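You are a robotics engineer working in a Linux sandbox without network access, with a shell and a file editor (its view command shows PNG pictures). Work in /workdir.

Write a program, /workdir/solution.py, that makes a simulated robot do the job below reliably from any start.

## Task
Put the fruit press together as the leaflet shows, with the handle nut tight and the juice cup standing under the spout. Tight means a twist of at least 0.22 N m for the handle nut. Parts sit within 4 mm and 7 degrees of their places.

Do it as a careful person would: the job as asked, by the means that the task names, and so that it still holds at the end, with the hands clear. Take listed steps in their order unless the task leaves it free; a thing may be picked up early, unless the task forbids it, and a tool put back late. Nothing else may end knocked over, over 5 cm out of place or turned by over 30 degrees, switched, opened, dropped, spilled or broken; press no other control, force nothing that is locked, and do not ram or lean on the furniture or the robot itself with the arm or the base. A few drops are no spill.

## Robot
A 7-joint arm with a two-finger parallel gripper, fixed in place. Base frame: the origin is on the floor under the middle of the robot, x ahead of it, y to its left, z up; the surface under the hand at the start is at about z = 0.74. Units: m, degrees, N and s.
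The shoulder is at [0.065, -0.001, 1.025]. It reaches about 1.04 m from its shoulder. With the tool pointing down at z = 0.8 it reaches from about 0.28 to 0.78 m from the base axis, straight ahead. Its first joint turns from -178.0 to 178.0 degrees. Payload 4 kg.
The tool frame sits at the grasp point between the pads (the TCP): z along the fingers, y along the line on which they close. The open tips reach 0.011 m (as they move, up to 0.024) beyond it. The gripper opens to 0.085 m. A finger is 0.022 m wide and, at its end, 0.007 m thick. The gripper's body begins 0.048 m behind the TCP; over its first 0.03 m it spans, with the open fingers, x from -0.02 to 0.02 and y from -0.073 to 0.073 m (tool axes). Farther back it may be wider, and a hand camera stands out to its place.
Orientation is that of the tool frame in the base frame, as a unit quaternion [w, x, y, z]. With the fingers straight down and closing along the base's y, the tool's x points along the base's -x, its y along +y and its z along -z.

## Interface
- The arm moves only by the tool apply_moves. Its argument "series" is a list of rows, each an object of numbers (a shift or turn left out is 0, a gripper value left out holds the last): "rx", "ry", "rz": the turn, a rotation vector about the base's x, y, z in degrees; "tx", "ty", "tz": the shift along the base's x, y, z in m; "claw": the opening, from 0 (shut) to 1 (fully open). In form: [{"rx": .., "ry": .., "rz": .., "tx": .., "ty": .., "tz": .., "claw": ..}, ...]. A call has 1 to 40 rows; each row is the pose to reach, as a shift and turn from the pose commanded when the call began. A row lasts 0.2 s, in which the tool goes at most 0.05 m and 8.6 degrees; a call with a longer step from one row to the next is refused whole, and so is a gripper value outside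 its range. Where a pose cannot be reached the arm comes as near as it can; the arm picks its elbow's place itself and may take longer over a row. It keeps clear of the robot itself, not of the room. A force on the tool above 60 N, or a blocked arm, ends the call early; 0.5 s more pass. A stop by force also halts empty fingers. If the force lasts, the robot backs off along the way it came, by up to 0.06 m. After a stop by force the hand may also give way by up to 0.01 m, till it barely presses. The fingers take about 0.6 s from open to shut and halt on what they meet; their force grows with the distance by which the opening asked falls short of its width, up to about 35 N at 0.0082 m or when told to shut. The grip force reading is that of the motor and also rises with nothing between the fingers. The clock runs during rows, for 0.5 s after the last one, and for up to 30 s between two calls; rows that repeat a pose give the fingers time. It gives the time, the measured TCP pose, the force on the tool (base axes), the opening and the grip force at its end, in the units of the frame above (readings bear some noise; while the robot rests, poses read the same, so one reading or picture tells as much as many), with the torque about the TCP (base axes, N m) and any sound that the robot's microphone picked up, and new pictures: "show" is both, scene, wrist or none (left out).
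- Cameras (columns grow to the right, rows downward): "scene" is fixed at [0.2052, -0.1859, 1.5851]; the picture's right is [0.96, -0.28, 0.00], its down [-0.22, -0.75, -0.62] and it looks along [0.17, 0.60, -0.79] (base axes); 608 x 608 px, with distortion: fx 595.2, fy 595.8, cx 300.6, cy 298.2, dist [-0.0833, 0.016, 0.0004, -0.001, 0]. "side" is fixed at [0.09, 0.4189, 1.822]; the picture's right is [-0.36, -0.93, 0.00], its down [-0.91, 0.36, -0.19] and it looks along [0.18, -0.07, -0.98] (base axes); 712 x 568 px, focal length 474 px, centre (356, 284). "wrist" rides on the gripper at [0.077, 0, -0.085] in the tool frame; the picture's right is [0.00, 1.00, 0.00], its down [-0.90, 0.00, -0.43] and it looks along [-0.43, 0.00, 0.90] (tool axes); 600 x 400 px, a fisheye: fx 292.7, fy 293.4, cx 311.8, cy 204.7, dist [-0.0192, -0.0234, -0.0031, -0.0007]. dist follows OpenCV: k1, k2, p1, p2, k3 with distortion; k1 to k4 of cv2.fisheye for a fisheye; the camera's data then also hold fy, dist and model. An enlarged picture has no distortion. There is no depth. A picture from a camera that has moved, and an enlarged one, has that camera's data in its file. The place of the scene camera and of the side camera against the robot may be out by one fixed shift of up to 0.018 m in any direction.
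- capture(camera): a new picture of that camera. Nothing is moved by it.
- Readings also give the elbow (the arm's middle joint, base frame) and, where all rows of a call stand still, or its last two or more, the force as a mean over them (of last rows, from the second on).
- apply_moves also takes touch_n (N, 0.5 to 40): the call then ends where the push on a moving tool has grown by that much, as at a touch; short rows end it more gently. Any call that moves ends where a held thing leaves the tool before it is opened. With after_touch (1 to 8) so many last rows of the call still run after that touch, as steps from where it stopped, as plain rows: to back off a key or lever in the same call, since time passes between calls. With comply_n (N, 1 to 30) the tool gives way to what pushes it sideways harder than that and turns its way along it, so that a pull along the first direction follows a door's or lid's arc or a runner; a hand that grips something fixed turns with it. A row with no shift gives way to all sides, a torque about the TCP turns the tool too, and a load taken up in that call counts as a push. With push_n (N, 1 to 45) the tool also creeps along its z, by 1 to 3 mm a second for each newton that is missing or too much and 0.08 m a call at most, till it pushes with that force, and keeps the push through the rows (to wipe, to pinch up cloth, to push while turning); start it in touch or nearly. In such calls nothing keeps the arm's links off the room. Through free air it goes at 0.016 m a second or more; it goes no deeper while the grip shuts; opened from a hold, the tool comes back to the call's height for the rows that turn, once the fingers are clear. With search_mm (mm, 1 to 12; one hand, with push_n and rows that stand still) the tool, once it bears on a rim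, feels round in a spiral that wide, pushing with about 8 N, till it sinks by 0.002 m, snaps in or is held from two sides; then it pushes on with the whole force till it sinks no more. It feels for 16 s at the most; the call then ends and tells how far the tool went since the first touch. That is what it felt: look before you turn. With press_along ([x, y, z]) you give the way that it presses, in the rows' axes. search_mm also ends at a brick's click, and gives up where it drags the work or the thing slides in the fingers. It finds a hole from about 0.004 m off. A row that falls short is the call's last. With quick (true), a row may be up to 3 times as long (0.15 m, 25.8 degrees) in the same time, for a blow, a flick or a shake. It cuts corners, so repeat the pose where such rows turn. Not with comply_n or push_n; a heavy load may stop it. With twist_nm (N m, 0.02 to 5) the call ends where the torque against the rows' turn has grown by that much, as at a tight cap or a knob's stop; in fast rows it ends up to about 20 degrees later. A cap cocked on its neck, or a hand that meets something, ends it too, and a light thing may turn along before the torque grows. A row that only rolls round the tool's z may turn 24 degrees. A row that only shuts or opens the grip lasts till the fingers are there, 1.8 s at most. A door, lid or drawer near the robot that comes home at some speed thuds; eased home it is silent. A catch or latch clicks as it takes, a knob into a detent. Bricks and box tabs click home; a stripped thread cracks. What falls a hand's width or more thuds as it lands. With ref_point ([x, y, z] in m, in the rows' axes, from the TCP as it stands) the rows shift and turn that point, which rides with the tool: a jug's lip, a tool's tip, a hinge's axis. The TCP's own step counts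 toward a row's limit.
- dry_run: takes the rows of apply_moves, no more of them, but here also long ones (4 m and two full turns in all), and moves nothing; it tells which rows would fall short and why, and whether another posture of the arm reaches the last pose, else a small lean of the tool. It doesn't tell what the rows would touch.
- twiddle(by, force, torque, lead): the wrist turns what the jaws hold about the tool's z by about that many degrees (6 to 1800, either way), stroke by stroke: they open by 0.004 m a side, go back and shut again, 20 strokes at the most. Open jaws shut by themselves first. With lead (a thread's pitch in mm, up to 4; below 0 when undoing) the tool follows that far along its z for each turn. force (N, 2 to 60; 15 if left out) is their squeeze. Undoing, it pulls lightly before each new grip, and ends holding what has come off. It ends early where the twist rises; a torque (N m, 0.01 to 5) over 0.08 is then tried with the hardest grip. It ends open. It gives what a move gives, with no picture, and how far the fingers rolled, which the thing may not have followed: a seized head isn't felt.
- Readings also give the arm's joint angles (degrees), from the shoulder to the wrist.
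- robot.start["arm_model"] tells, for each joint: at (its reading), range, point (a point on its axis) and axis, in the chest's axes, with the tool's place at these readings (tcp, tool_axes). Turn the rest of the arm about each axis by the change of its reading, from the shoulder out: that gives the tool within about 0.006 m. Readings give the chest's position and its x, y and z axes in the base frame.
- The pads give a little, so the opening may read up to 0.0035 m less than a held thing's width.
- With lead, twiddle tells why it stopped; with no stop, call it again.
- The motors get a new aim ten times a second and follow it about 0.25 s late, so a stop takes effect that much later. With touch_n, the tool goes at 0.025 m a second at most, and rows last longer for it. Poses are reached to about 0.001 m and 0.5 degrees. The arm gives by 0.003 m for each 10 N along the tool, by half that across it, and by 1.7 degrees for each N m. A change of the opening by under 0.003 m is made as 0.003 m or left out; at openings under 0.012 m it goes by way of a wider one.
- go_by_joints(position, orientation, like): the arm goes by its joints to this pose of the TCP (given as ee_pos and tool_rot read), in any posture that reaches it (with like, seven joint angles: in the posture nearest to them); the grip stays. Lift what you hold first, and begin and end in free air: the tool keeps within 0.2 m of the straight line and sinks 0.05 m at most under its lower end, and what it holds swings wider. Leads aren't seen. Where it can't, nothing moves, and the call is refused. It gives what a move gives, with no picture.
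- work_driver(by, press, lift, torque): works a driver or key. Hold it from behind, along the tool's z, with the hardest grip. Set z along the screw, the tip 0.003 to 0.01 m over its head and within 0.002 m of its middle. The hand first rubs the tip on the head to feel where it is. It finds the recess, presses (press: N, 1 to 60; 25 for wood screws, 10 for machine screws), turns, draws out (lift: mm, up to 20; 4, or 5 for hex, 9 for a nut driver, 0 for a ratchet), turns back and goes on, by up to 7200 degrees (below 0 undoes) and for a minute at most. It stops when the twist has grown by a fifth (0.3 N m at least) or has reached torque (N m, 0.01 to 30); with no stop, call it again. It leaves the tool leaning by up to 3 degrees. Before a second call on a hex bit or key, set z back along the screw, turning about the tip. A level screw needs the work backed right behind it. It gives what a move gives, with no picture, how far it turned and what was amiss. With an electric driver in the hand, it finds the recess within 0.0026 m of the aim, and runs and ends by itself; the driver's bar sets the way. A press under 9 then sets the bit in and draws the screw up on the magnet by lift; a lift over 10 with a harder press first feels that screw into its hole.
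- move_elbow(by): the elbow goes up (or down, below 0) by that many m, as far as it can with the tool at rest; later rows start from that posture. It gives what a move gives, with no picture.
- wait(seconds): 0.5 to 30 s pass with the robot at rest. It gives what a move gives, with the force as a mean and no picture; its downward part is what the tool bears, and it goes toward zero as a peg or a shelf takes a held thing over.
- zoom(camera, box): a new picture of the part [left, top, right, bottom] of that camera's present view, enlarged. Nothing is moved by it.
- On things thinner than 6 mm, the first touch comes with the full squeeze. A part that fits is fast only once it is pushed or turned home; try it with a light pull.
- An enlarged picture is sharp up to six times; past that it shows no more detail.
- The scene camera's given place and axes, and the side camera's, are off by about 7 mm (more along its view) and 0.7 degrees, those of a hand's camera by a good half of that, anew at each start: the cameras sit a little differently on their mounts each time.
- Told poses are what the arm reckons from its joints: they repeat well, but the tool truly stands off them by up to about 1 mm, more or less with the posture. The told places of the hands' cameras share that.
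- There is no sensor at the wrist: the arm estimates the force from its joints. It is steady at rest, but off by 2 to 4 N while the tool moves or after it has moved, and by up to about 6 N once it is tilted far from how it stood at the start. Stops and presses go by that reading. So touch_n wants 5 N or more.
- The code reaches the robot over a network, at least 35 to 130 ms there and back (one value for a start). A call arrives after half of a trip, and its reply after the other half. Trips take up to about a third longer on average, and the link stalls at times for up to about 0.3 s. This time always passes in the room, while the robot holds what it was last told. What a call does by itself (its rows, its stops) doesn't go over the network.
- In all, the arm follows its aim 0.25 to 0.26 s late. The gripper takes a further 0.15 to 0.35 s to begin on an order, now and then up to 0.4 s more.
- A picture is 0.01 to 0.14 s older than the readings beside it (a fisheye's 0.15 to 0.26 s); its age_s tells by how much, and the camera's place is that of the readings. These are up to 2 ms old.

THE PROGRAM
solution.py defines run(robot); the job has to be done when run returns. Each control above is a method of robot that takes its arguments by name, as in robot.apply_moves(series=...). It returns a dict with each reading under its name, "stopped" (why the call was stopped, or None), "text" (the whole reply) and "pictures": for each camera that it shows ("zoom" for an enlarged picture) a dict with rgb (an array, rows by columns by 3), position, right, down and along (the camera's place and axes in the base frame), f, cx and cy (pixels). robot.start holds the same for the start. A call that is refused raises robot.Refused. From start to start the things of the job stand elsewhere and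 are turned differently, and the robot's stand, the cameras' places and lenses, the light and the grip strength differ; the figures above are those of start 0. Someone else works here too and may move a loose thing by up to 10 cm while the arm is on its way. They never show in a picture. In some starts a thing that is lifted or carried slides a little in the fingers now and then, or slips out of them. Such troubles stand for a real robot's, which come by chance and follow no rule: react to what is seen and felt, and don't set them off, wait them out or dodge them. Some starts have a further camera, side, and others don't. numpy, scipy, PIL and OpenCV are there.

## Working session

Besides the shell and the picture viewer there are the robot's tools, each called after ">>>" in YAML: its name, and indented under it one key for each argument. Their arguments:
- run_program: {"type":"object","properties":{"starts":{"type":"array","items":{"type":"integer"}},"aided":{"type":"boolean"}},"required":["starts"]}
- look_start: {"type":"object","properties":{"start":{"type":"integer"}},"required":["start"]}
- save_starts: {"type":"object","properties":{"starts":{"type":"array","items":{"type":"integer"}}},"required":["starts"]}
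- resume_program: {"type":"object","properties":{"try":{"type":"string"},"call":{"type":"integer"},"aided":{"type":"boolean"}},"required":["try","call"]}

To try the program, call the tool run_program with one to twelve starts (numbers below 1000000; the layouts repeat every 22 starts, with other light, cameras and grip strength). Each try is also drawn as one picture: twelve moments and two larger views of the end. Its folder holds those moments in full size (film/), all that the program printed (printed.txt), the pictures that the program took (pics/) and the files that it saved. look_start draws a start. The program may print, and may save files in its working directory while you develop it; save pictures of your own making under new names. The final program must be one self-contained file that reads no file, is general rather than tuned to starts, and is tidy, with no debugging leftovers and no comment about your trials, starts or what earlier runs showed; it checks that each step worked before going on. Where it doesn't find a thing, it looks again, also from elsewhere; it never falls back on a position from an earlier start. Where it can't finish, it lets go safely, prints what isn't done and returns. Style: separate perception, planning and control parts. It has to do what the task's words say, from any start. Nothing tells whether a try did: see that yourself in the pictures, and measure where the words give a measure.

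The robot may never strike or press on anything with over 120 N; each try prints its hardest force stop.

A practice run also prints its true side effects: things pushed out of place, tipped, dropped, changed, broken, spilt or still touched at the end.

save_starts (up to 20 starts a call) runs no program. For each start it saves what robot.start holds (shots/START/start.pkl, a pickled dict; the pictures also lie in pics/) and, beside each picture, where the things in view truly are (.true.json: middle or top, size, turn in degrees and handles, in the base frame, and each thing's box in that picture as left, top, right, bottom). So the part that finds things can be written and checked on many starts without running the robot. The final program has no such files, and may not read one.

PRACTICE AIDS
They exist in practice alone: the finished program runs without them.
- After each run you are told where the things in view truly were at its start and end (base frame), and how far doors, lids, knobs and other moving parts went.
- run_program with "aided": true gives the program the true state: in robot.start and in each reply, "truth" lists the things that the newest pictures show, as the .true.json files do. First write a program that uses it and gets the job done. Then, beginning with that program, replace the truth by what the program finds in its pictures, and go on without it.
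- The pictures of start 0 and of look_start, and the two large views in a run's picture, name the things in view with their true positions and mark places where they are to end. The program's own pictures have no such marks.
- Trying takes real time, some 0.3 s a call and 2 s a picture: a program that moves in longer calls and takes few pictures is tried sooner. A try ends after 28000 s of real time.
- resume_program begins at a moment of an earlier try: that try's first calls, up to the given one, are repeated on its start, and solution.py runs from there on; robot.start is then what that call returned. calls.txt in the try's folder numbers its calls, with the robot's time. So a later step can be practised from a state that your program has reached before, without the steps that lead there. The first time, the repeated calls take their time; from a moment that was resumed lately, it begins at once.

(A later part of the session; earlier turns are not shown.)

```bash
cd /workdir; cat src/c_vision.py
```

```text
# ======================================================================================
# Perception: pictures, and fitting the models' edges to them
# ======================================================================================

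def camera_pose(picture):
    axes = np.array([picture["right"], picture["down"], picture["along"]], float).T
    return frame(Rotation.from_matrix(axes).as_matrix(), picture["position"])


class View:
    """An undistorted picture with the pose of its camera and of the hand in front of it."""

    def __init__(self, picture, mount=np.eye(4), tool=None, gap=OPEN_GAP):
        self.told, self.mount, self.tool, self.gap = camera_pose(picture), mount, tool, gap
        self.focal, self.centre = picture["f"], np.array([picture["cx"], picture["cy"]], float)
        lab = cv2.cvtColor(np.asarray(picture["rgb"], np.float32) / 255, cv2.COLOR_RGB2Lab)
        self.lab = cv2.GaussianBlur(lab, (0, 0), 0.9)
        self.size = np.array(lab.shape[1::-1])
        self._fields = {}

    @property
    def pose(self):
        return self.told @ self.mount

    @property
    def eye(self):
        return self.pose[:3, 3]

    @cached_property
    def hand(self):
        """The hand's boxes that can hide something from its own camera."""
        return [] if self.tool is None else [b.at(self.tool) for b in hand_boxes(round(self.gap / MM))[:-6]]

    def project(self, points, pose=None):
        local = moved(inverse(self.pose if pose is None else pose), points)
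        return local[..., :2] / np.maximum(local[..., 2:], 1e-3) * self.focal + self.centre

    def contains(self, pixels, border=4):
        return ((pixels > border) & (pixels < self.size - 1 - border)).all(-1)

    def on_level(self, pixel, z):
        way = self.pose[:3, :3] @ np.r_[(pixel - self.centre) / self.focal, 1.0]
        return self.eye + way * (z - self.eye[2]) / way[2]

    def pixel_size(self, point):
        return moved(inverse(self.pose), point)[2] / self.focal

    def sample(self, image, pixels, method=cv2.INTER_LINEAR):
        pixels = np.asarray(pixels, np.float32)
        return cv2.remap(image, pixels[..., 0], pixels[..., 1], method)

    def edge_normals(self, edges):
        pixels = self.project(edges[..., :3])
        along = unit(self.project(edges[..., :3] + 1e-4 * edges[..., 3:]) - pixels)
        return pixels, along[..., ::-1] * [-1.0, 1.0]

    @cached_property
    def _gradients(self):
        return [cv2.Sobel(self.lab, cv2.CV_32F, *order, ksize=3) / 8 for order in ((1, 0), (0, 1))]

    @cached_property
    def faint(self):
        """The contrast of an edge that stands just clear of the picture's grain."""
        dx, dy = self._gradients
        return max(3 * float(np.percentile(np.sqrt((dx ** 2 + dy ** 2).sum(2))[::3, ::3], 40)), 1.0)

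    def edge_field(self, blur):
        """Thinned edges as cosine and sine of twice their direction, spread over blur pixels."""
        if not self._fields:
            dx, dy = self._gradients
            cos, sin = (dx * dx - dy * dy).sum(2), 2 * (dx * dy).sum(2)
            power = np.hypot(cos, sin) + 1e-9
            angle = np.arctan2(sin, cos) / 2
            grid = np.stack(np.meshgrid(*map(np.arange, self.size)), -1)
            across = np.stack([np.cos(angle), np.sin(angle)], -1)
            ridge = (power >= self.sample(power, grid + across)) & (power > self.sample(power, grid - across))
            self._fields[0] = np.stack([cos, sin], -1) * (ridge / (power + (1.5 * self.faint) ** 2))[..., None]
        if blur not in self._fields:
            self._fields[blur] = cv2.GaussianBlur(self._fields[0], (0, 0), blur) * np.float32(2.2 * blur)
        return self._fields[blur]

    def find_edges(self, pixels, normals, reach):
        """For each pixel the offset along its normal to the likeliest edge, and that edge's weight."""
        offsets = np.arange(-reach - 1.5, reach + 1.6, 0.5)
        rays = pixels[:, None] + offsets[:, None] * normals[:, None]
        aside = (normals[:, ::-1] * [-1.0, 1.0])[:, None]
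        colours = sum(self.sample(self.lab, rays + k * aside, cv2.INTER_CUBIC) for k in (-2, 0, 2)) / 3
        slope = np.linalg.norm(colours[:, 2:] - colours[:, :-2], axis=2)
        before, here, after = slope[:, :-2], slope[:, 1:-1], slope[:, 2:]
        weight = here ** 2 / (here ** 2 + self.faint ** 2) * ((here > before) & (here >= after))
        best = (weight * here ** 0.25 * np.exp(-(offsets[2:-2] / reach) ** 2)).argmax(1)
        pick = np.arange(len(pixels)), best
        bend = np.minimum(before[pick] - 2 * here[pick] + after[pick], -1e-6)
        between = np.clip(0.5 * (before[pick] - after[pick]) / bend, -0.5, 0.5)
        return offsets[2:-2][best] + 0.5 * between, weight[pick]


@dataclass
class Fit:
    pose: np.ndarray
    support: float      # share of the edges in sight that the pictures bear out
    seen: float         # number of edge points in sight, for each picture


def spread(level=0.0, height=0.0, tilt=0.0, yaw=0.0):
    """Standard deviations of a pose along and about its own axes, from mm and degrees."""
    return np.r_[np.array([level, level, height]) * MM, np.radians([tilt, tilt, yaw])] + 1e-6


def visible_edges(shape, pose, view, blockers):
    """The shape's edge points, in its own frame, that the view can show."""
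    eye = moved(inverse(pose), view.eye)
    edges = shape.outline(eye)
    edges = edges[view.contains(view.project(moved(pose, edges[:, :3])))]
    points = moved(pose, edges[:, :3])
    hidden = np.zeros(len(edges), bool)
    for solid in shape.solids:
        hidden |= solid.cuts(edges[:, :3], eye, -0.4 * MM)
    for solid in view.hand + list(blockers):
        hidden |= solid.cuts(points, view.eye, 0.8 * MM)
    return edges[~hidden]


def agreement(view, edges, poses, blur):
    """How well the edges lie on the picture's, for each of many poses."""
    placed = np.einsum("hij,nkj->hnki", poses[:, :3, :3], edges.reshape(-1, 2, 3))
    placed[:, :, 0] += poses[:, None, :3, 3]
    pixels, normals = view.edge_normals(placed.reshape(len(poses), -1, 6))
    found = view.sample(view.edge_field(blur), pixels)
    x, y = normals[..., 0], normals[..., 1]
    return (found[..., 0] * (x * x - y * y) + found[..., 1] * 2 * x * y).sum(1)


def search(shape, guess, views, scatter, blockers, keep):
    """The few most promising poses round a guess, by a narrowing random search."""
    random = np.random.default_rng(0)
    sights = [(view, visible_edges(shape, guess, view, blockers)) for view in views]
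    sights = [(view, edges[::len(edges) // 160 + 1]) for view, edges in sights if len(edges)]
    if not sights:
        return [guess]
    stride = max(scatter[:3].max(), MM) / min(view.pixel_size(moved(guess, shape.pivot)) for view in views)
    elite = np.zeros((1, 6))
    for scale in (1.0, 0.4, 0.15, 0.06):
        changes = elite[np.arange(900) % len(elite)]
        changes[len(elite):] += random.normal(size=(900 - len(elite), 6)) * scatter * scale
        local = np.tile(np.eye(4), (len(changes), 1, 1))
        local[:, :3, :3] = Rotation.from_rotvec(changes[:, 3:]).as_matrix()
        local[:, :3, 3] = changes[:, :3] + shape.pivot - local[:, :3, :3] @ shape.pivot
        blur = 1.5 * 2 ** int(np.clip(round(np.log2(stride * scale / 4.5)), 0, 3))
        scores = sum(agreement(view, edges, guess @ local, blur) for view, edges in sights)
        order = list(np.argsort(-scores)[:200])
        chosen = []
        while order and len(chosen) < 24:
            chosen.append(order[0])
            apart = np.linalg.norm((changes[order] - changes[order[0]]) / scatter, axis=1)
            order = [index for index, gap in zip(order, apart) if gap > max(scale, 0.25)]
        elite = changes[chosen]
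    return [nudged(guess, change, shape.pivot) for change in elite[:keep]]


def match(shape, pose, view, blockers, reach):
    """The visible edge points with the picture's edges next to them: points, pixels, normals, weights."""
    edges = visible_edges(shape, pose, view, blockers)
    if not len(edges):
        return edges[:, :3], np.zeros((0, 2)), np.zeros((0, 2)), np.zeros(0)
    pixels, normals = view.edge_normals(moved_edges(pose, edges))
    offsets, weights = view.find_edges(pixels, normals, reach)
    return edges[:, :3], pixels + offsets[:, None] * normals, normals, weights


def misfit(view, matches, pose, camera=None):
    points, pixels, normals, _ = matches
    return ((view.project(moved(pose, points), camera) - pixels) * normals).sum(1)


def settle(residuals, weights, start, scatter, tolerance):
    """Robust least squares, with a prior that keeps the unknowns near zero."""
    values = start.copy()
    # Points on one edge err together, so all of them count as a few dozen measurements.
    trust = 40.0 / max(weights.sum(), 40.0) / 0.35 ** 2
    errors = residuals(values)
    slopes = np.array([(residuals(values + step) - errors) / 1e-5 for step in 1e-5 * np.eye(len(values))]).T
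    for _ in range(5):
        left = errors + slopes @ (values - start)
        weighted = slopes.T * (trust * weights / (1 + (left / tolerance) ** 2) ** 2)
        values -= np.linalg.solve(weighted @ slopes + np.diag(scatter ** -2.0), weighted @ left + values / scatter ** 2)
    return values


def assess(shape, pose, views, blockers=()):
    borne, seen = 0.0, 0
    for view in views:
        matches = match(shape, pose, view, blockers, 2.0)
        allowed = max(1.0, 0.3 * MM / view.pixel_size(moved(pose, shape.pivot)))
        borne += (matches[3] * np.exp(-(misfit(view, matches, pose) / allowed) ** 2)).sum()
        seen += len(matches[0])
    return Fit(pose, borne / max(seen, 25), seen / len(views))


def polish(shape, start, guess, views, scatter, blockers):
    """Pull the edges from the start pose onto those of the pictures; the guess is the prior."""
    local = inverse(guess) @ start
    change = np.r_[moved(local, shape.pivot) - shape.pivot, Rotation.from_matrix(local[:3, :3]).as_rotvec()]
    for reach in (5.0, 3.0, 2.0):
        found = [match(shape, nudged(guess, change, shape.pivot), view, blockers, reach) for view in views]

        def residuals(values):
            pose = nudged(guess, values, shape.pivot)
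            return np.concatenate([misfit(view, matches, pose) for view, matches in zip(views, found)])

        change = settle(residuals, np.concatenate([m[3] for m in found]), change, scatter, 0.6 * reach)
    return assess(shape, nudged(guess, change, shape.pivot), views, blockers)


def locate(shape, guess, views, scatter, blockers=(), tries=3):
    """The pose near the guess at which the shape's edges fit the pictures best."""
    if not shape.period:
        scatter = np.r_[scatter[:5], 1e-6]
    starts = search(shape, guess, views, scatter, blockers, tries)
    fit = max((polish(shape, start, guess, views, scatter, blockers) for start in starts), key=lambda fit: fit.support)
    if len(views) == 1:
        return fit
    # The arm stands a little off its readings, so the last view has the last word.
    return locate(shape, fit.pose, views[-1:], np.minimum(scatter, spread(0.7, 0.5, 0.3, 0.4)), blockers, tries=2)


def best_yaw(shape, pose, view, count=1):
    """The pose turned about its axis to where the shape agrees best with the picture."""
    edges = shape.outline(moved(inverse(pose), view.eye))
    poses = np.array([pose @ turn("z", yaw) for yaw in np.arange(0.0, shape.period, 1.5)])
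    scores = agreement(view, edges, poses, 1.5)
    peaks = np.flatnonzero((scores >= np.roll(scores, 1)) & (scores >= np.roll(scores, -1)))
    return list(poses[peaks[np.argsort(-scores[peaks])[:count]]])


def calibrate(views, poses):
    """The wrist camera's true seat and the base's pose, from the base as each view alone shows it."""
    guess, values = poses[0], np.zeros(12)
    scatter = np.r_[spread(20, 20, 0.15, 5), spread(6, 6, 0.6, 0.6)]
    mounts = [view.mount for view in views]
    for reach in (2.0, 3.0, 2.0, 2.0):
        found = [match(BASE, pose, view, (), reach) for view, pose in zip(views, poses)]

        def residuals(trial):
            pose, mount = nudged(guess, trial[:6]), nudged(np.eye(4), trial[6:])
            return np.concatenate([misfit(view, m, pose, view.told @ mount) for view, m in zip(views, found)])

        for tolerance in (30.0, 5.0, 1.5):
            values = settle(residuals, np.concatenate([m[3] for m in found]), values, scatter, tolerance)
        poses = [nudged(guess, values[:6])] * len(views)
        for view in views:
            view.mount = nudged(np.eye(4), values[6:])
    mount, support = views[0].mount, min(assess(BASE, poses[0], [view]).support for view in views)
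    for view, before in zip(views, mounts):
        view.mount = before
    return mount, Fit(poses[0], support, 0.0)


class TopView:
    """A picture redrawn as seen from straight above, for sliding a part's outline across it."""
    CELL, MARGIN = 1.25 * MM, 80

    def __init__(self, view, level):
        self.view = view
        self.middle = view.on_level(view.size / 2, level)
        self.count = int(min(view.size[0] * view.pixel_size(self.middle), 0.6) * 0.7 / self.CELL)
        line_of_cells = np.arange(-self.count - self.MARGIN, self.count + self.MARGIN + 1) * self.CELL
        self.grid = np.stack(np.meshgrid(line_of_cells, line_of_cells), -1) + self.middle[:2]
        self._layers = {}

    def layer(self, z):
        if z not in self._layers:
            pixels = self.view.project(np.dstack([self.grid, np.full(self.grid.shape[:2], z)]))
            self._layers[z] = cv2.split(self.view.sample(self.view.edge_field(2.0), pixels))
        return self._layers[z]

    def scores(self, edges):
        """Mean agreement of the edges (x and y from the part's middle, z as it is) at every cell."""
        _, normals = self.view.edge_normals(edges + np.r_[self.middle[:2], 0, 0, 0, 0])
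        side = 2 * self.count + 1
        total = np.zeros((side, side), np.float32)
        for point, (x, y) in zip(edges, normals):
            column, row = np.round(point[:2] / self.CELL).astype(int) + self.MARGIN
            for layer, factor in zip(self.layer(round(point[2], 3)), (x * x - y * y, 2 * x * y)):
                total = cv2.scaleAdd(layer[row:row + side, column:column + side], factor, total)
        return total / len(edges)

    def spot(self, edges, poses, count):
        """The best places for the edges when they lie in one of the given poses, shifted sideways."""
        stack = np.array([self.scores(moved_edges(pose, edges)) for pose in poses])
        best = stack.max(0)
        rows, columns = np.nonzero((best >= cv2.dilate(best, np.ones((13, 13)))) & (best > 0.12))
        order = np.argsort(-best[rows, columns])[:count]
        return [(best[r, c], shift(*self.grid[r + self.MARGIN, c + self.MARGIN]) @ poses[stack[:, r, c].argmax()])
                for r, c in zip(rows[order], columns[order])]
```

```bash
cd /workdir; cat src/d_find.py src/e_reach.py
```

```text
# ======================================================================================
# Perception: finding things, and keeping track of them
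# ======================================================================================

TABLE_GUESS = 0.74
CONVINCING = 0.45       # support above which a fit near an expected pose is believed

TINTS = {
    "": lambda light, a, b: True,
    "red": lambda light, a, b: (a > 16) & (a > 0.9 * b) & (b > 0),
    "warm": lambda light, a, b: (a > -0.08 * light) & (a < 0.8 * b) & (b > 4),
    "grey": lambda light, a, b: (np.abs(a) < 7) & (b < 11),
    "pale": lambda light, a, b: (light > 35) & (a > -0.09 * light) & (b < 0.12 * light),
}


def tinted(tint, lab):
    return TINTS[tint](*np.moveaxis(lab, -1, 0))


@dataclass(eq=False)
class Item:
    shape: Shape
    pose: np.ndarray
    quality: float = 1.0
    missed: list = field(default_factory=list)      # tool poses from which gripping it has failed

    @property
    def centre(self):
        return moved(self.pose, UP * self.shape.height / 2)

    @property
    def hull(self):
        return moved(self.pose, self.shape.hull)

    @property
    def solids(self):
        return [solid.at(self.pose) for solid in self.shape.solids]

    def overlaps(self, other):
        return np.linalg.norm(self.centre - other.centre) < 0.8 * (self.shape.radius + other.shape.radius)


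def red_pan(view, table):
    """Roughly where the press's red pan stands, or None if the view shows no such patch."""
    count, _, stats, middles = cv2.connectedComponentsWithStats(tinted("red", view.lab).astype(np.uint8))
    if count < 2:
        return None
    largest = stats[1:, cv2.CC_STAT_AREA].argmax() + 1
    point = view.on_level(middles[largest], table + PAN_FLOOR)
    return point if stats[largest, cv2.CC_STAT_AREA] * view.pixel_size(point) ** 2 > (60 * MM) ** 2 else None


def spot_base(view, table, mounted=()):
    """The best fit of the press base anywhere in the view; mounted are the solids on it, in its frame."""
    rims = np.vstack(BASE.edges[:2])[::2]
    guesses = [guess for _, pose in TopView(view, table + PAN_FLOOR).spot(rims, [shift(z=table)], 1)
               for guess in best_yaw(BASE, pose, view, 4)]
    fits = [locate(BASE, guess, [view], spread(3, 6, 0.3, 2), [solid.at(guess) for solid in mounted], tries=1)
            for guess in guesses]
    return max(fits, key=lambda fit: fit.support, default=Fit(np.eye(4), 0.0, 0.0))


def top_outline(shape, pose):
    """Some of the edges that show from straight above."""
    eye = moved(inverse(pose), pose[:3, 3] + UP)
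    edges = shape.outline(eye)
    points = moved(pose, edges[:, :3])
    shown = ~np.any([solid.cuts(edges[:, :3], eye, -0.4 * MM) for solid in shape.solids], axis=0)
    edges = edges[shown & (np.abs(edges[:, 3:] @ pose[2, :3]) < 0.5) & (points[:, 2] > pose[2, 3] + 3 * MM)]
    return edges[::len(edges) // 80 + 1]


def judge(shape, fit, view, level):
    """How credible a fit is: by its edges, by how much of it shows, by its colour and by its height."""
    pixels = view.project(moved(fit.pose, shape.pivot + 0.85 * (shape.edges[0][::3, :3] - shape.pivot)))
    colour = np.median(view.sample(view.lab, pixels[None])[0], axis=0)
    shown = min(fit.seen / (0.55 * len(shape.outline(UP))), 1.0)
    afloat = abs(moved(fit.pose, shape.hull)[:, 2].min() - level)
    return fit.support * shown * (1.0 if tinted(shape.tint, colour) else 0.6) * (1.0 if afloat < 14 * MM else 0.6)


def detect(view, shapes, level, blockers=()):
    """The parts of the given shapes that the view shows standing at about that level."""
    top, candidates, found = TopView(view, level + 0.02), [], []
    for shape in shapes:
        upright = shift(z=level)
        if shape is RING:
            edges, poses = np.vstack(shape.edges[:2])[::2], [upright]
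        else:
            edges = top_outline(shape, upright)
            poses = [upright @ turn("z", yaw) for yaw in np.arange(0.0, shape.period or 1.0, 9.0)]
        candidates += [(score, Item(shape, pose)) for score, pose in top.spot(edges, poses, 2 * KIT[shape] + 1)]
    for score, item in sorted(candidates, key=lambda pair: -pair[0]):
        shape = item.shape
        if score < 0.3 or any(item.overlaps(other) and other.quality > 0.78 for other in found):
            continue
        guess = best_yaw(shape, item.pose, view)[0] if shape is RING else item.pose
        scatter = spread(2, 2, 0.5, 5) if shape is STAVE else spread(2, 4, 5, 5)
        fit = locate(shape, guess, [view], scatter, blockers, tries=1)
        found.append(Item(shape, fit.pose, judge(shape, fit, view, level)))
    return [item for item in found if item.quality > 0.55]


def find_leaflet(views, guess):
    """The leaflet's solid, placed where it covers the most pale pixels; None if it isn't in the views."""
    across, along = np.meshgrid(np.linspace(-1.15, 1.15, 16), np.linspace(-1.2, 1.0, 14))
    points = moved(LEAFLET.pose, np.c_[0 * across.ravel(), across.ravel(), along.ravel()] * LEAFLET.half)
    signs = np.where(np.maximum(np.abs(across), np.abs(along)).ravel() <= 1.0, 1.0, -1.0)
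    masks = [cv2.blur(np.where(tinted("pale", view.lab), 1.0, -1.0).astype(np.float32), (15, 15)) for view in views]
    random, best, score = np.random.default_rng(0), guess, 0.0
    for scale in (1.0, 0.4, 0.15, 0.05):
        trials = [nudged(best, change) for change in random.normal(size=(400, 6)) * spread(100, 0, 0, 15) * scale]
        placed = np.array([moved(pose, points) for pose in trials])
        scores = sum(view.sample(mask, view.project(placed).clip(-9, 9999)) @ signs for view, mask in zip(views, masks))
        if scores.max() > score:
            best, score = trials[scores.argmax()], scores.max()
    return LEAFLET.at(best) if score > 0.2 * len(points) else None


class World:
    """What the robot believes about the table."""

    def __init__(self, base_pose):
        self.table = base_pose[2, 3]
        self.base = Item(BASE, levelled(base_pose, self.table))
        self.mounted, self.loose = [], []
        self.fixtures = []      # solids that are no parts: the leaflet and the rack
        self.vacated = []       # parts as they lay before they were picked up

    def anchor(self, shape):
        return next(item for item in [self.base] + self.mounted if item.shape is shape)

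    def move_press(self, anchor, pose):
        """One part of the press has been seen at this pose; the rest goes with it."""
        change = pose @ inverse(anchor.pose)
        for item in [self.base] + self.mounted:
            item.pose = rigid(change @ item.pose)

    def level_press(self):
        self.move_press(self.base, levelled(self.base.pose, self.table))

    def wanted(self, shape):
        return KIT[shape] - sum(item.shape is shape for item in self.mounted)

    def lacking(self):
        return [shape for shape in KIT if sum(item.shape is shape for item in self.loose) < self.wanted(shape)]

    def merge(self, found):
        """Take in sightings. Where they clash, or there are too many of a kind, the more credible stay."""
        candidates, self.loose = self.loose + found, []
        for item in sorted(candidates, key=lambda item: -item.quality):
            taken = any(item.overlaps(other) for other in self.loose) or any(
                np.linalg.norm(item.centre - other.centre) < 12 * MM for other in self.mounted)
            if not taken and item.shape in self.lacking():
                self.loose.append(item)

    def lose(self, item):
        """The part isn't where it was, so older sightings count for less than new ones."""
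        self.loose = [other for other in self.loose if other is not item]
        for other in self.loose:
            other.quality = min(other.quality, 0.55)

    def others(self, point, radius, without):
        items = [self.base] + self.mounted + self.loose
        return [item for item in items if item is not without
                and np.linalg.norm((item.centre - point)[:2]) < radius + 2 * item.shape.radius]

    def blockers(self, point, without=None):
        """The solids that may hide something at the point from a camera above."""
        return [solid for item in self.others(point, 0.1, without) for solid in item.solids]

    def cloud(self, point, without=None):
        """Points on everything that a hand working at the point might hit."""
        points = [moved(item.pose, item.shape.cloud) for item in self.others(point, 0.3, without)]
        points = np.vstack(points + [solid.surface(6 * MM) for solid in self.fixtures] + [np.zeros((0, 3))])
        return points[np.linalg.norm(points - point, axis=1) < 0.38]


# ======================================================================================
# Planning: where the arm can go
# ======================================================================================

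class Reach:
    """The arm with its elbow straight up, the posture in which all the work is done."""

    def __init__(self, start):
        model = start["arm_model"]
        chest = frame(np.array(start["chest axes"]).T, start["chest position"])
        joints, tcp = moved(chest, np.array(model["point"])), moved(chest, np.array(model["tcp"]))
        self.shoulder = np.r_[joints[0, :2], joints[1, 2]]
        self.upper, self.fore, self.hand = np.linalg.norm(np.diff([*joints[1::2], tcp], axis=0), axis=1)
        self.limits = np.array(model["range"])
        self.longest = self.upper + self.fore - 14 * MM

    def azimuth(self, point):
        return bearing(point - self.shoulder)

    def radius(self, point):
        return np.linalg.norm((point - self.shoulder)[:2])

    def point(self, azimuth, radius, z):
        return np.r_[(self.shoulder + radius * compass(azimuth))[:2], z]

    def wrist(self, tool):
        return tool[:3, 3] - self.hand * tool[:3, 2]

    def posture(self, tool):
        """The seven joint angles, with the elbow stretched out if the pose is too far."""
        arm = self.wrist(tool) - self.shoulder
        bend = np.arccos(np.clip((arm @ arm - self.upper ** 2 - self.fore ** 2) / (2 * self.upper * self.fore), -1, 1))
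        slack = np.arctan2(self.fore * np.sin(bend), self.upper + self.fore * np.cos(bend))
        lift, bend = angle_between(arm, UP) - np.degrees(slack), np.degrees(bend)
        hand = inverse(turn("z", bearing(arm)) @ turn("y", lift + bend)) @ tool
        return np.array([bearing(arm), lift, 0.0, bend, -bearing(hand[:2, 2]), angle_between(hand[:3, 2], UP),
                         wrapped(180.0 - bearing([-hand[2, 0], hand[2, 1]]))])

    def strain(self, tool):
        """About 0 for an easy pose, about 1 for one near the arm's limits, infinite beyond them."""
        angles = self.posture(tool)
        spare = self.longest - np.linalg.norm(self.wrist(tool) - self.shoulder)
        if spare < -MM or min((angles - self.limits[:, 0]).min(), (self.limits[:, 1] - angles).min()) < 6.0:
            return np.inf
        if max(abs(angles[4]) + 60.0, abs(angles[6])) > 150.0:
            return np.inf
        return max(1 - spare / (30 * MM), 0.0) ** 2 + (angles[6] / 150.0) ** 4 + (angles[5] / 100.0) ** 8

    def within(self, tool):
        """The pose drawn in toward the robot, at the same height, as far as the arm needs."""
        arm = self.wrist(tool) - self.shoulder
        excess = np.linalg.norm(arm[:2]) - np.sqrt(max(self.longest ** 2 - arm[2] ** 2, 0.01))
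        return shift(*(-max(excess, 0.0) * compass(bearing(arm)))) @ tool

    def arc(self, start, goal):
        """Poses round the robot from start to goal; the camera side never turns to face the robot."""
        def polar(pose):
            azimuth = self.azimuth(pose[:3, 3])
            yaw = heading(pose)
            return np.r_[azimuth, self.radius(pose[:3, 3]), pose[2, 3], wrapped(yaw - azimuth),
                         (turn("z", -yaw) @ pose)[:3, 2]]

        def pose_at(values):
            rotation = turn("z", values[0] + values[3]) @ tilt_to(values[4:]) @ pointing_down(0.0, 0.0)
            return self.within(frame(rotation[:3, :3], self.point(*values[:3])))

        corners = [start, *map(pose_at, np.linspace(polar(start), polar(goal), 121)[1:-1]), goal]
        effort = np.cumsum([max(distance(a, b) / (35 * MM), np.linalg.norm(rotation_between(a, b)) / 7.0)
                            for a, b in zip(corners, corners[1:])])
        marks = np.searchsorted(effort, steps(0.0, effort[-1], 0.8)[1:-1])
        corners = [start, *(corners[mark + 1] for mark in marks), goal]
        return corners[1:]


SIGHT_LEAN = 13.0       # lean at which the middle of the field above the fingers lies straight below


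def viewpoint(eye, point, azimuth, seat):
    """The tool pose that puts the wrist camera at the eye, looking at the point."""
    rotation = (tilt_to(point - eye) @ pointing_down(azimuth, SIGHT_LEAN))[:3, :3]
    return frame(rotation, eye - rotation @ seat[:3, 3])
```

```bash
cd /workdir; cat src/f_plan.py src/g_arm.py
```

```text
# ======================================================================================
# Planning: the leaflet's steps, and how to hold each part for them
# ======================================================================================

@dataclass(eq=False)
class Step:
    shape: Shape
    seats: list             # where the part may end, in the anchor's frame
    entry: float            # how far above its seat it meets what guides it
    anchor: Shape = BASE    # the part of the press that the seats belong to; None for the table
    spin: bool = True       # whether it may end turned any way
    drop: float = 0.0       # how far it may slide down by itself where the hand can't follow
    slide: float = 0.0      # from how far in front of its seat it comes in sideways
    upright: bool = False   # whether the tool has to stand along the part's axis


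def leaflet_steps():
    def on_spindle(shape, level, **options):
        return Step(shape, [shift(z=level)], SPINDLE_TOP - level, **options)

    stack = PAN_FLOOR + np.cumsum([shape.height for shape in (DISC, PLATE, SPACER, SPACER, SPACER, WASHER)])
    first_slot = shift(x=SLOT_RADIUS, z=SLOT_FLOOR) @ turn("z", 90.0)
    slots = [turn("z", 360.0 / SLOT_COUNT * k) @ first_slot for k in range(SLOT_COUNT)]
    return [Step(RING, [shift(z=PAN_FLOOR)], PIN_TOP - PAN_FLOOR, spin=False),
            on_spindle(DISC, PAN_FLOOR, drop=45 * MM),
            *(Step(STAVE, [slot], RING.height - SLOT_FLOOR, RING, spin=False) for slot in slots),
            Step(HOOP, [shift(z=SLOT_FLOOR + STAVE.height - HOOP_SKIRT)], HOOP_SKIRT, RING),
            on_spindle(PLATE, stack[0], drop=25 * MM),
            *(on_spindle(SPACER, level, drop=15 * MM) for level in stack[1:4]),
            on_spindle(WASHER, stack[4], drop=8 * MM),
            on_spindle(NUT, stack[5], upright=True),
            Step(CUP, [shift(*CUP_MARK)], 0.0, slide=22 * MM)]


@dataclass(eq=False)
class Hold:
    pose: np.ndarray        # the tool in the part's frame
    width: float
    depth: float            # how far the pads reach down over the part
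    lean: float
    cost: float
    kind: tuple             # the same for holds that differ only by a turn of a round part


def pinches(shape, width, lows, azimuths=range(0, 360, 15), offset=0.0):
    """Holds on two upright faces of a part. The tips come down to the lows; all measures in mm.

    The tool leans about the line on which the fingers close, so that the pads lie flat. Each hold
    has the middle of the pads' overlap with the part on the line that they squeeze.
    """
    pad = np.stack(np.meshgrid(steps(-11, 11, 1), 0, steps(-37, 0, 1)), -1).reshape(-1, 3) * MM
    pad[:, 2] += tip_reach(width * MM)
    holds = []
    for lean, low in product((0, 10, 20, 27, 35, 45, -15, -25, -33), lows):
        points = moved(pointing_down(0.0, lean), pad)
        lift = low * MM - points[:, 2].min()
        touching = points[points[:, 2] + lift <= shape.height]
        cost = (lean / 35) ** 2 + (lean < 0) * 1.0 + 120 / len(touching)
        for side in {offset, -offset}:
            pose = shift(-touching[:, 0].mean(), side * MM, lift) @ pointing_down(0.0, lean)
            holds += [Hold(turn("z", azimuth) @ pose, width * MM, shape.height - low * MM, lean, cost,
                           (lean, low, side, shape.period and azimuth)) for azimuth in azimuths]
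    return holds


@lru_cache(maxsize=None)
def holds_for(shape):
    return pinches(shape, **{
        RING: dict(width=21.6, lows=[2], offset=52.9),
        HOOP: dict(width=16.3, lows=[3, 6], offset=54.55),
        DISC: dict(width=28, lows=[7.5, 11]),
        PLATE: dict(width=34, lows=[14.5, 18, 21]),
        STAVE: dict(width=10, lows=[48, 54, 60], azimuths=[0, 180]),
        SPACER: dict(width=47, lows=[2.5, 6, 9]),
        WASHER: dict(width=42, lows=[1.3]),
        NUT: dict(width=30.4, lows=[6, 19.5], azimuths=[-30, -15, 0, 15, 30, 150, 165, 180, 195, 210]),
        CUP: dict(width=52, lows=[20, 28]),
    }[shape])


@dataclass
class Plan:
    step: Step
    hold: Hold
    seat: np.ndarray        # in the anchor's frame, turned the way that the part will end
    drop: float
    cost: float


PICK_ROOM, RELEASE_ROOM = 14 * MM, 8 * MM       # by so much the jaws stand wider than the part


@lru_cache(maxsize=None)
def hand_arrays(gap_mm):
    boxes = hand_boxes(gap_mm)
    return (np.array([inverse(b.pose) for b in boxes]), np.array([b.half for b in boxes]),
            np.array([b.corners for b in boxes]))


def crowding(tool, gap, cloud, table):
    """0 if every box of the hand has room, more as they come near something, infinite if one hits it."""
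    inverses, halves, corners = hand_arrays(round(gap / MM))
    room = moved(tool, corners)[..., 2].min(1) - table + 2 * MM
    points = moved(inverse(tool), cloud)
    points = points[((points > corners.min((0, 1)) - 0.01) & (points < corners.max((0, 1)) + 0.01)).all(1)]
    if len(points):
        outside = np.abs(points @ inverses[:, :3, :3].transpose(0, 2, 1) + inverses[:, None, :3, 3]) - halves[:, None]
        room = np.minimum(room, np.sqrt((outside.clip(min=0.0) ** 2).sum(2).min(1)))
    wanted = np.where(np.arange(len(room)) < 2, 4 * MM, 8 * MM)
    return np.inf if room.min() <= 0.0 else float((np.maximum(1 - room / wanted, 0.0) ** 2).sum())


class Planner:
    def __init__(self, world, reach):
        self.world, self.reach = world, reach
        self.ceiling = world.table + SPINDLE_TOP + 30 * MM      # above this nothing stands near the press
        self.area = None

    def mark_area(self):
        """Between the robot and the parts there is surely no wall."""
        points = [self.reach.shoulder, self.world.base.centre] + [item.centre for item in self.world.loose]
        self.area = cv2.convexHull(np.array(points)[:, :2].astype(np.float32))

    def awkwardness(self, tool):
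        outside = -cv2.pointPolygonTest(self.area, tuple(map(float, self.reach.wrist(tool)[:2])), True)
        drawn_back = self.reach.within(tool @ shift(z=-0.16))
        return self.reach.strain(tool) + 0.3 * self.reach.strain(drawn_back) + max(outside / 0.06, 0.0) ** 2

    def anchor_pose(self, step):
        return self.world.anchor(step.anchor).pose if step.anchor else np.eye(4)

    def lowest(self, tool, load):
        """The height of the lowest point of the hand and of its load, given as points in the tool frame."""
        return moved(tool, np.vstack([*hand_arrays(20)[2], *hand_arrays(85)[2], *load]))[:, 2].min()

    def aloft(self, tool, load=()):
        """The pose lifted to where it passes over everything."""
        return self.reach.within(raised(tool, max(self.ceiling - self.lowest(tool, load), 0.0)))

    def standoff(self, tool, load=()):
        """The pose drawn back along the fingers to that height, where the camera has the place in view."""
        back = max((self.ceiling - self.lowest(tool, load)) / -tool[2, 2], 0.07)
        return self.reach.within(tool @ shift(x=-20 * MM if len(load) else 0.0, z=-back))

    def placing(self, step, hold, cloud=None, limit=np.inf):
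        """The best way to put down a part that is held so, or None if there is none under the cost limit."""
        if step.upright and (angle_between(hold.pose[:3, 2], -UP) > 4.0 or hold.depth > NUT_FREE_TOP + 2 * MM):
            return None
        anchor, best = self.anchor_pose(step), None
        yaws = np.arange(0.0, 360.0, 18.0) - heading(hold.pose) if step.spin else (0.0, 180.0)
        options = []
        for seat in (seat @ turn("z", yaw) for seat in step.seats for yaw in yaws):
            tool = anchor @ seat @ hold.pose
            options.append((self.awkwardness(tool) + self.reach.strain(raised(tool, step.entry + 0.015)), seat))
        for base_cost, seat in sorted(options, key=lambda option: option[0]):
            tool = anchor @ seat @ hold.pose
            for drop in np.arange(0.0, step.drop + 1e-6, 4 * MM):
                cost = base_cost + drop / (8 * MM)
                if cost >= limit:
                    break
                points = self.world.cloud(tool[:3, 3]) if cloud is None else cloud
                for gap in (hold.width, hold.width + RELEASE_ROOM):
                    cost += crowding(raised(tool, drop), gap, points, self.world.table) / 2 if cost < limit else 0.0
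                if cost < limit:
                    best, limit = Plan(step, hold, seat, drop, cost), cost
        return best

    def transfer(self, item, step, present):
        """The best way to take the part from where it lies to the step's seat, or None."""
        world, options = self.world, []
        for hold in holds_for(item.shape):
            tool = item.pose @ hold.pose
            if angle_between(tool[:3, 2], -UP) < 52.0:
                again = sum(np.linalg.norm(rotation_between(tool, miss)) < 35.0 for miss in item.missed)
                swing = np.linalg.norm(rotation_between(present, tool)) / 360.0
                options.append((hold.cost + self.awkwardness(tool) + 3.0 * again + swing, hold))
        around, itself = world.cloud(item.centre, without=item), moved(item.pose, item.shape.cloud)
        at_seat = world.cloud((self.anchor_pose(step) @ step.seats[0])[:3, 3], without=item) if step.anchor else None
        best, limit, placings = None, np.inf, {}
        for cost, hold in sorted(options, key=lambda option: option[0]):
            if cost >= limit:
                break
            if hold.kind not in placings:
                placings[hold.kind] = self.placing(step, hold, at_seat, limit - cost)
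            placing = placings[hold.kind]
            if placing is None or cost + placing.cost >= limit:
                continue
            tool = item.pose @ hold.pose
            cost += placing.cost + crowding(tool, hold.width + PICK_ROOM, np.vstack([around, itself]), world.table)
            if cost < limit and np.isfinite(crowding(tool, hold.width, around, world.table)):
                seat = placing.seat @ turn("z", heading(placing.hold.pose) - heading(hold.pose))
                best, limit = Plan(step, hold, seat, placing.drop, cost), cost
        return best

    def parking(self, shape):
        """A step that sets a part down where another one has lain, to take it anew from there."""
        spots = [item for item in self.world.vacated if tilt(item.pose) < 2.0 and item.shape is not STAVE]
        seats = [levelled(item.pose, item.pose[2, 3]) for item in spots
                 if np.linalg.norm(self.world.cloud(item.centre) - item.centre, axis=1).min(initial=1.0) > 0.065
                 and self.reach.strain(shift(*item.centre) @ pointing_down(self.reach.azimuth(item.centre), 0)) < 0.1]
        return Step(shape, seats, 10 * MM, anchor=None)


# ======================================================================================
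# Control: the arm, the gripper and the cameras
# ======================================================================================

class Arm:
    """The robot's controls in terms of tool poses."""

    def __init__(self, robot):
        self.robot, self.reach = robot, Reach(robot.start)
        self.take(robot.start)
        self.lens = robot.start["pictures"].get("wrist") or robot.capture(camera="wrist")["pictures"]["wrist"]
        self.seat = inverse(self.tool) @ camera_pose(self.lens)     # the camera on the hand, as told
        self.mount = np.eye(4)                                      # what it is off by

    def take(self, reading):
        w, x, y, z = reading["tool_rot"]
        self.tool = frame(Rotation.from_quat([x, y, z, w]).as_matrix(), reading["ee_pos"])
        self.gap, self.joints = reading["finger_gap"], np.array(reading["joint angles"])
        self.reading = reading
        return reading["stopped"] if "stopped" in reading else None

    def follow(self, poses, gap=None, **options):
        """Take the tool through the poses, one row each if they lie close. Returns why it stopped early, if it did."""
        origin = self.tool
        poses = [pose for a, b in zip([origin, *poses], poses) for pose in straight(a, b, 46 * MM, 8.2)]
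        while poses:
            rows = []
            while poses and len(rows) < 40 and np.linalg.norm(rotation_between(origin, poses[0])) < 160.0:
                pose = poses.pop(0)
                values = np.r_[pose[:3, 3] - origin[:3, 3], rotation_between(origin, pose)]
                rows.append(dict(zip(("tx", "ty", "tz", "rx", "ry", "rz"), map(float, values))))
            if gap is not None:
                rows[0]["claw"] = float(np.clip(gap / OPEN_GAP, 0.0, 1.0))
            stopped = self.take(self.robot.apply_moves(series=rows, **options))
            if stopped:
                return stopped
            origin = pose
        return None

    def set_gap(self, gap):
        return self.follow([self.tool] * 2, gap)

    def unfold(self, tool):
        """Go to the pose by the joints, into the posture with the elbow up. False if that is refused."""
        x, y, z, w = map(float, Rotation.from_matrix(tool[:3, :3]).as_quat())
        try:
            self.take(self.robot.go_by_joints(position=tool[:3, 3].tolist(), orientation=[w, x, y, z],
                                              like=self.reach.posture(tool).tolist()))
        except self.robot.Refused:
            return False
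        self.take(self.robot.wait(seconds=0.5))
        return True

    def wrist_pixels(self, points):
        """Where the points lie in the wrist camera's fisheye picture."""
        local = moved(inverse(self.tool @ self.seat @ self.mount), points)
        angle = np.arctan2(np.linalg.norm(local[:, :2], axis=1), local[:, 2]).clip(max=1.2)
        angle = angle * np.polyval([*self.lens["dist"][::-1], 1.0], angle ** 2)
        return unit(local[:, :2]) * angle[:, None] * self.lens["f"] + [self.lens["cx"], self.lens["cy"]]

    def look(self, points, border=8 * MM):
        """An enlarged wrist picture of the points and their surroundings."""
        points = np.atleast_2d(points)
        size = np.array(self.lens["rgb"].shape[1::-1])
        pixels = self.wrist_pixels(points).clip(0, size)
        border = border / np.linalg.norm(points.mean(0) - moved(self.tool, self.seat[:3, 3])) * self.lens["f"]
        half = int(np.clip(np.ptp(pixels, axis=0).max() / 2 + border, 50, 170))
        middle = ((pixels.min(0) + pixels.max(0)) / 2).clip(half, size - half).astype(int)
        box = [*(middle - half).tolist(), *(middle + half).tolist()]
        picture = self.robot.zoom(camera="wrist", box=box)["pictures"]["zoom"]
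        self.tool = camera_pose(picture) @ inverse(self.seat)       # finer than the rounded reading
        return View(picture, self.mount, self.tool, self.gap)

    def fixed_views(self):
        """Undistorted pictures from the cameras that stand in the room."""
        for name, picture in self.robot.start["pictures"].items():
            if name != "wrist":
                box = [0, 0, *picture["rgb"].shape[1::-1]]
                yield View(self.robot.zoom(camera=name, box=box)["pictures"]["zoom"])
```

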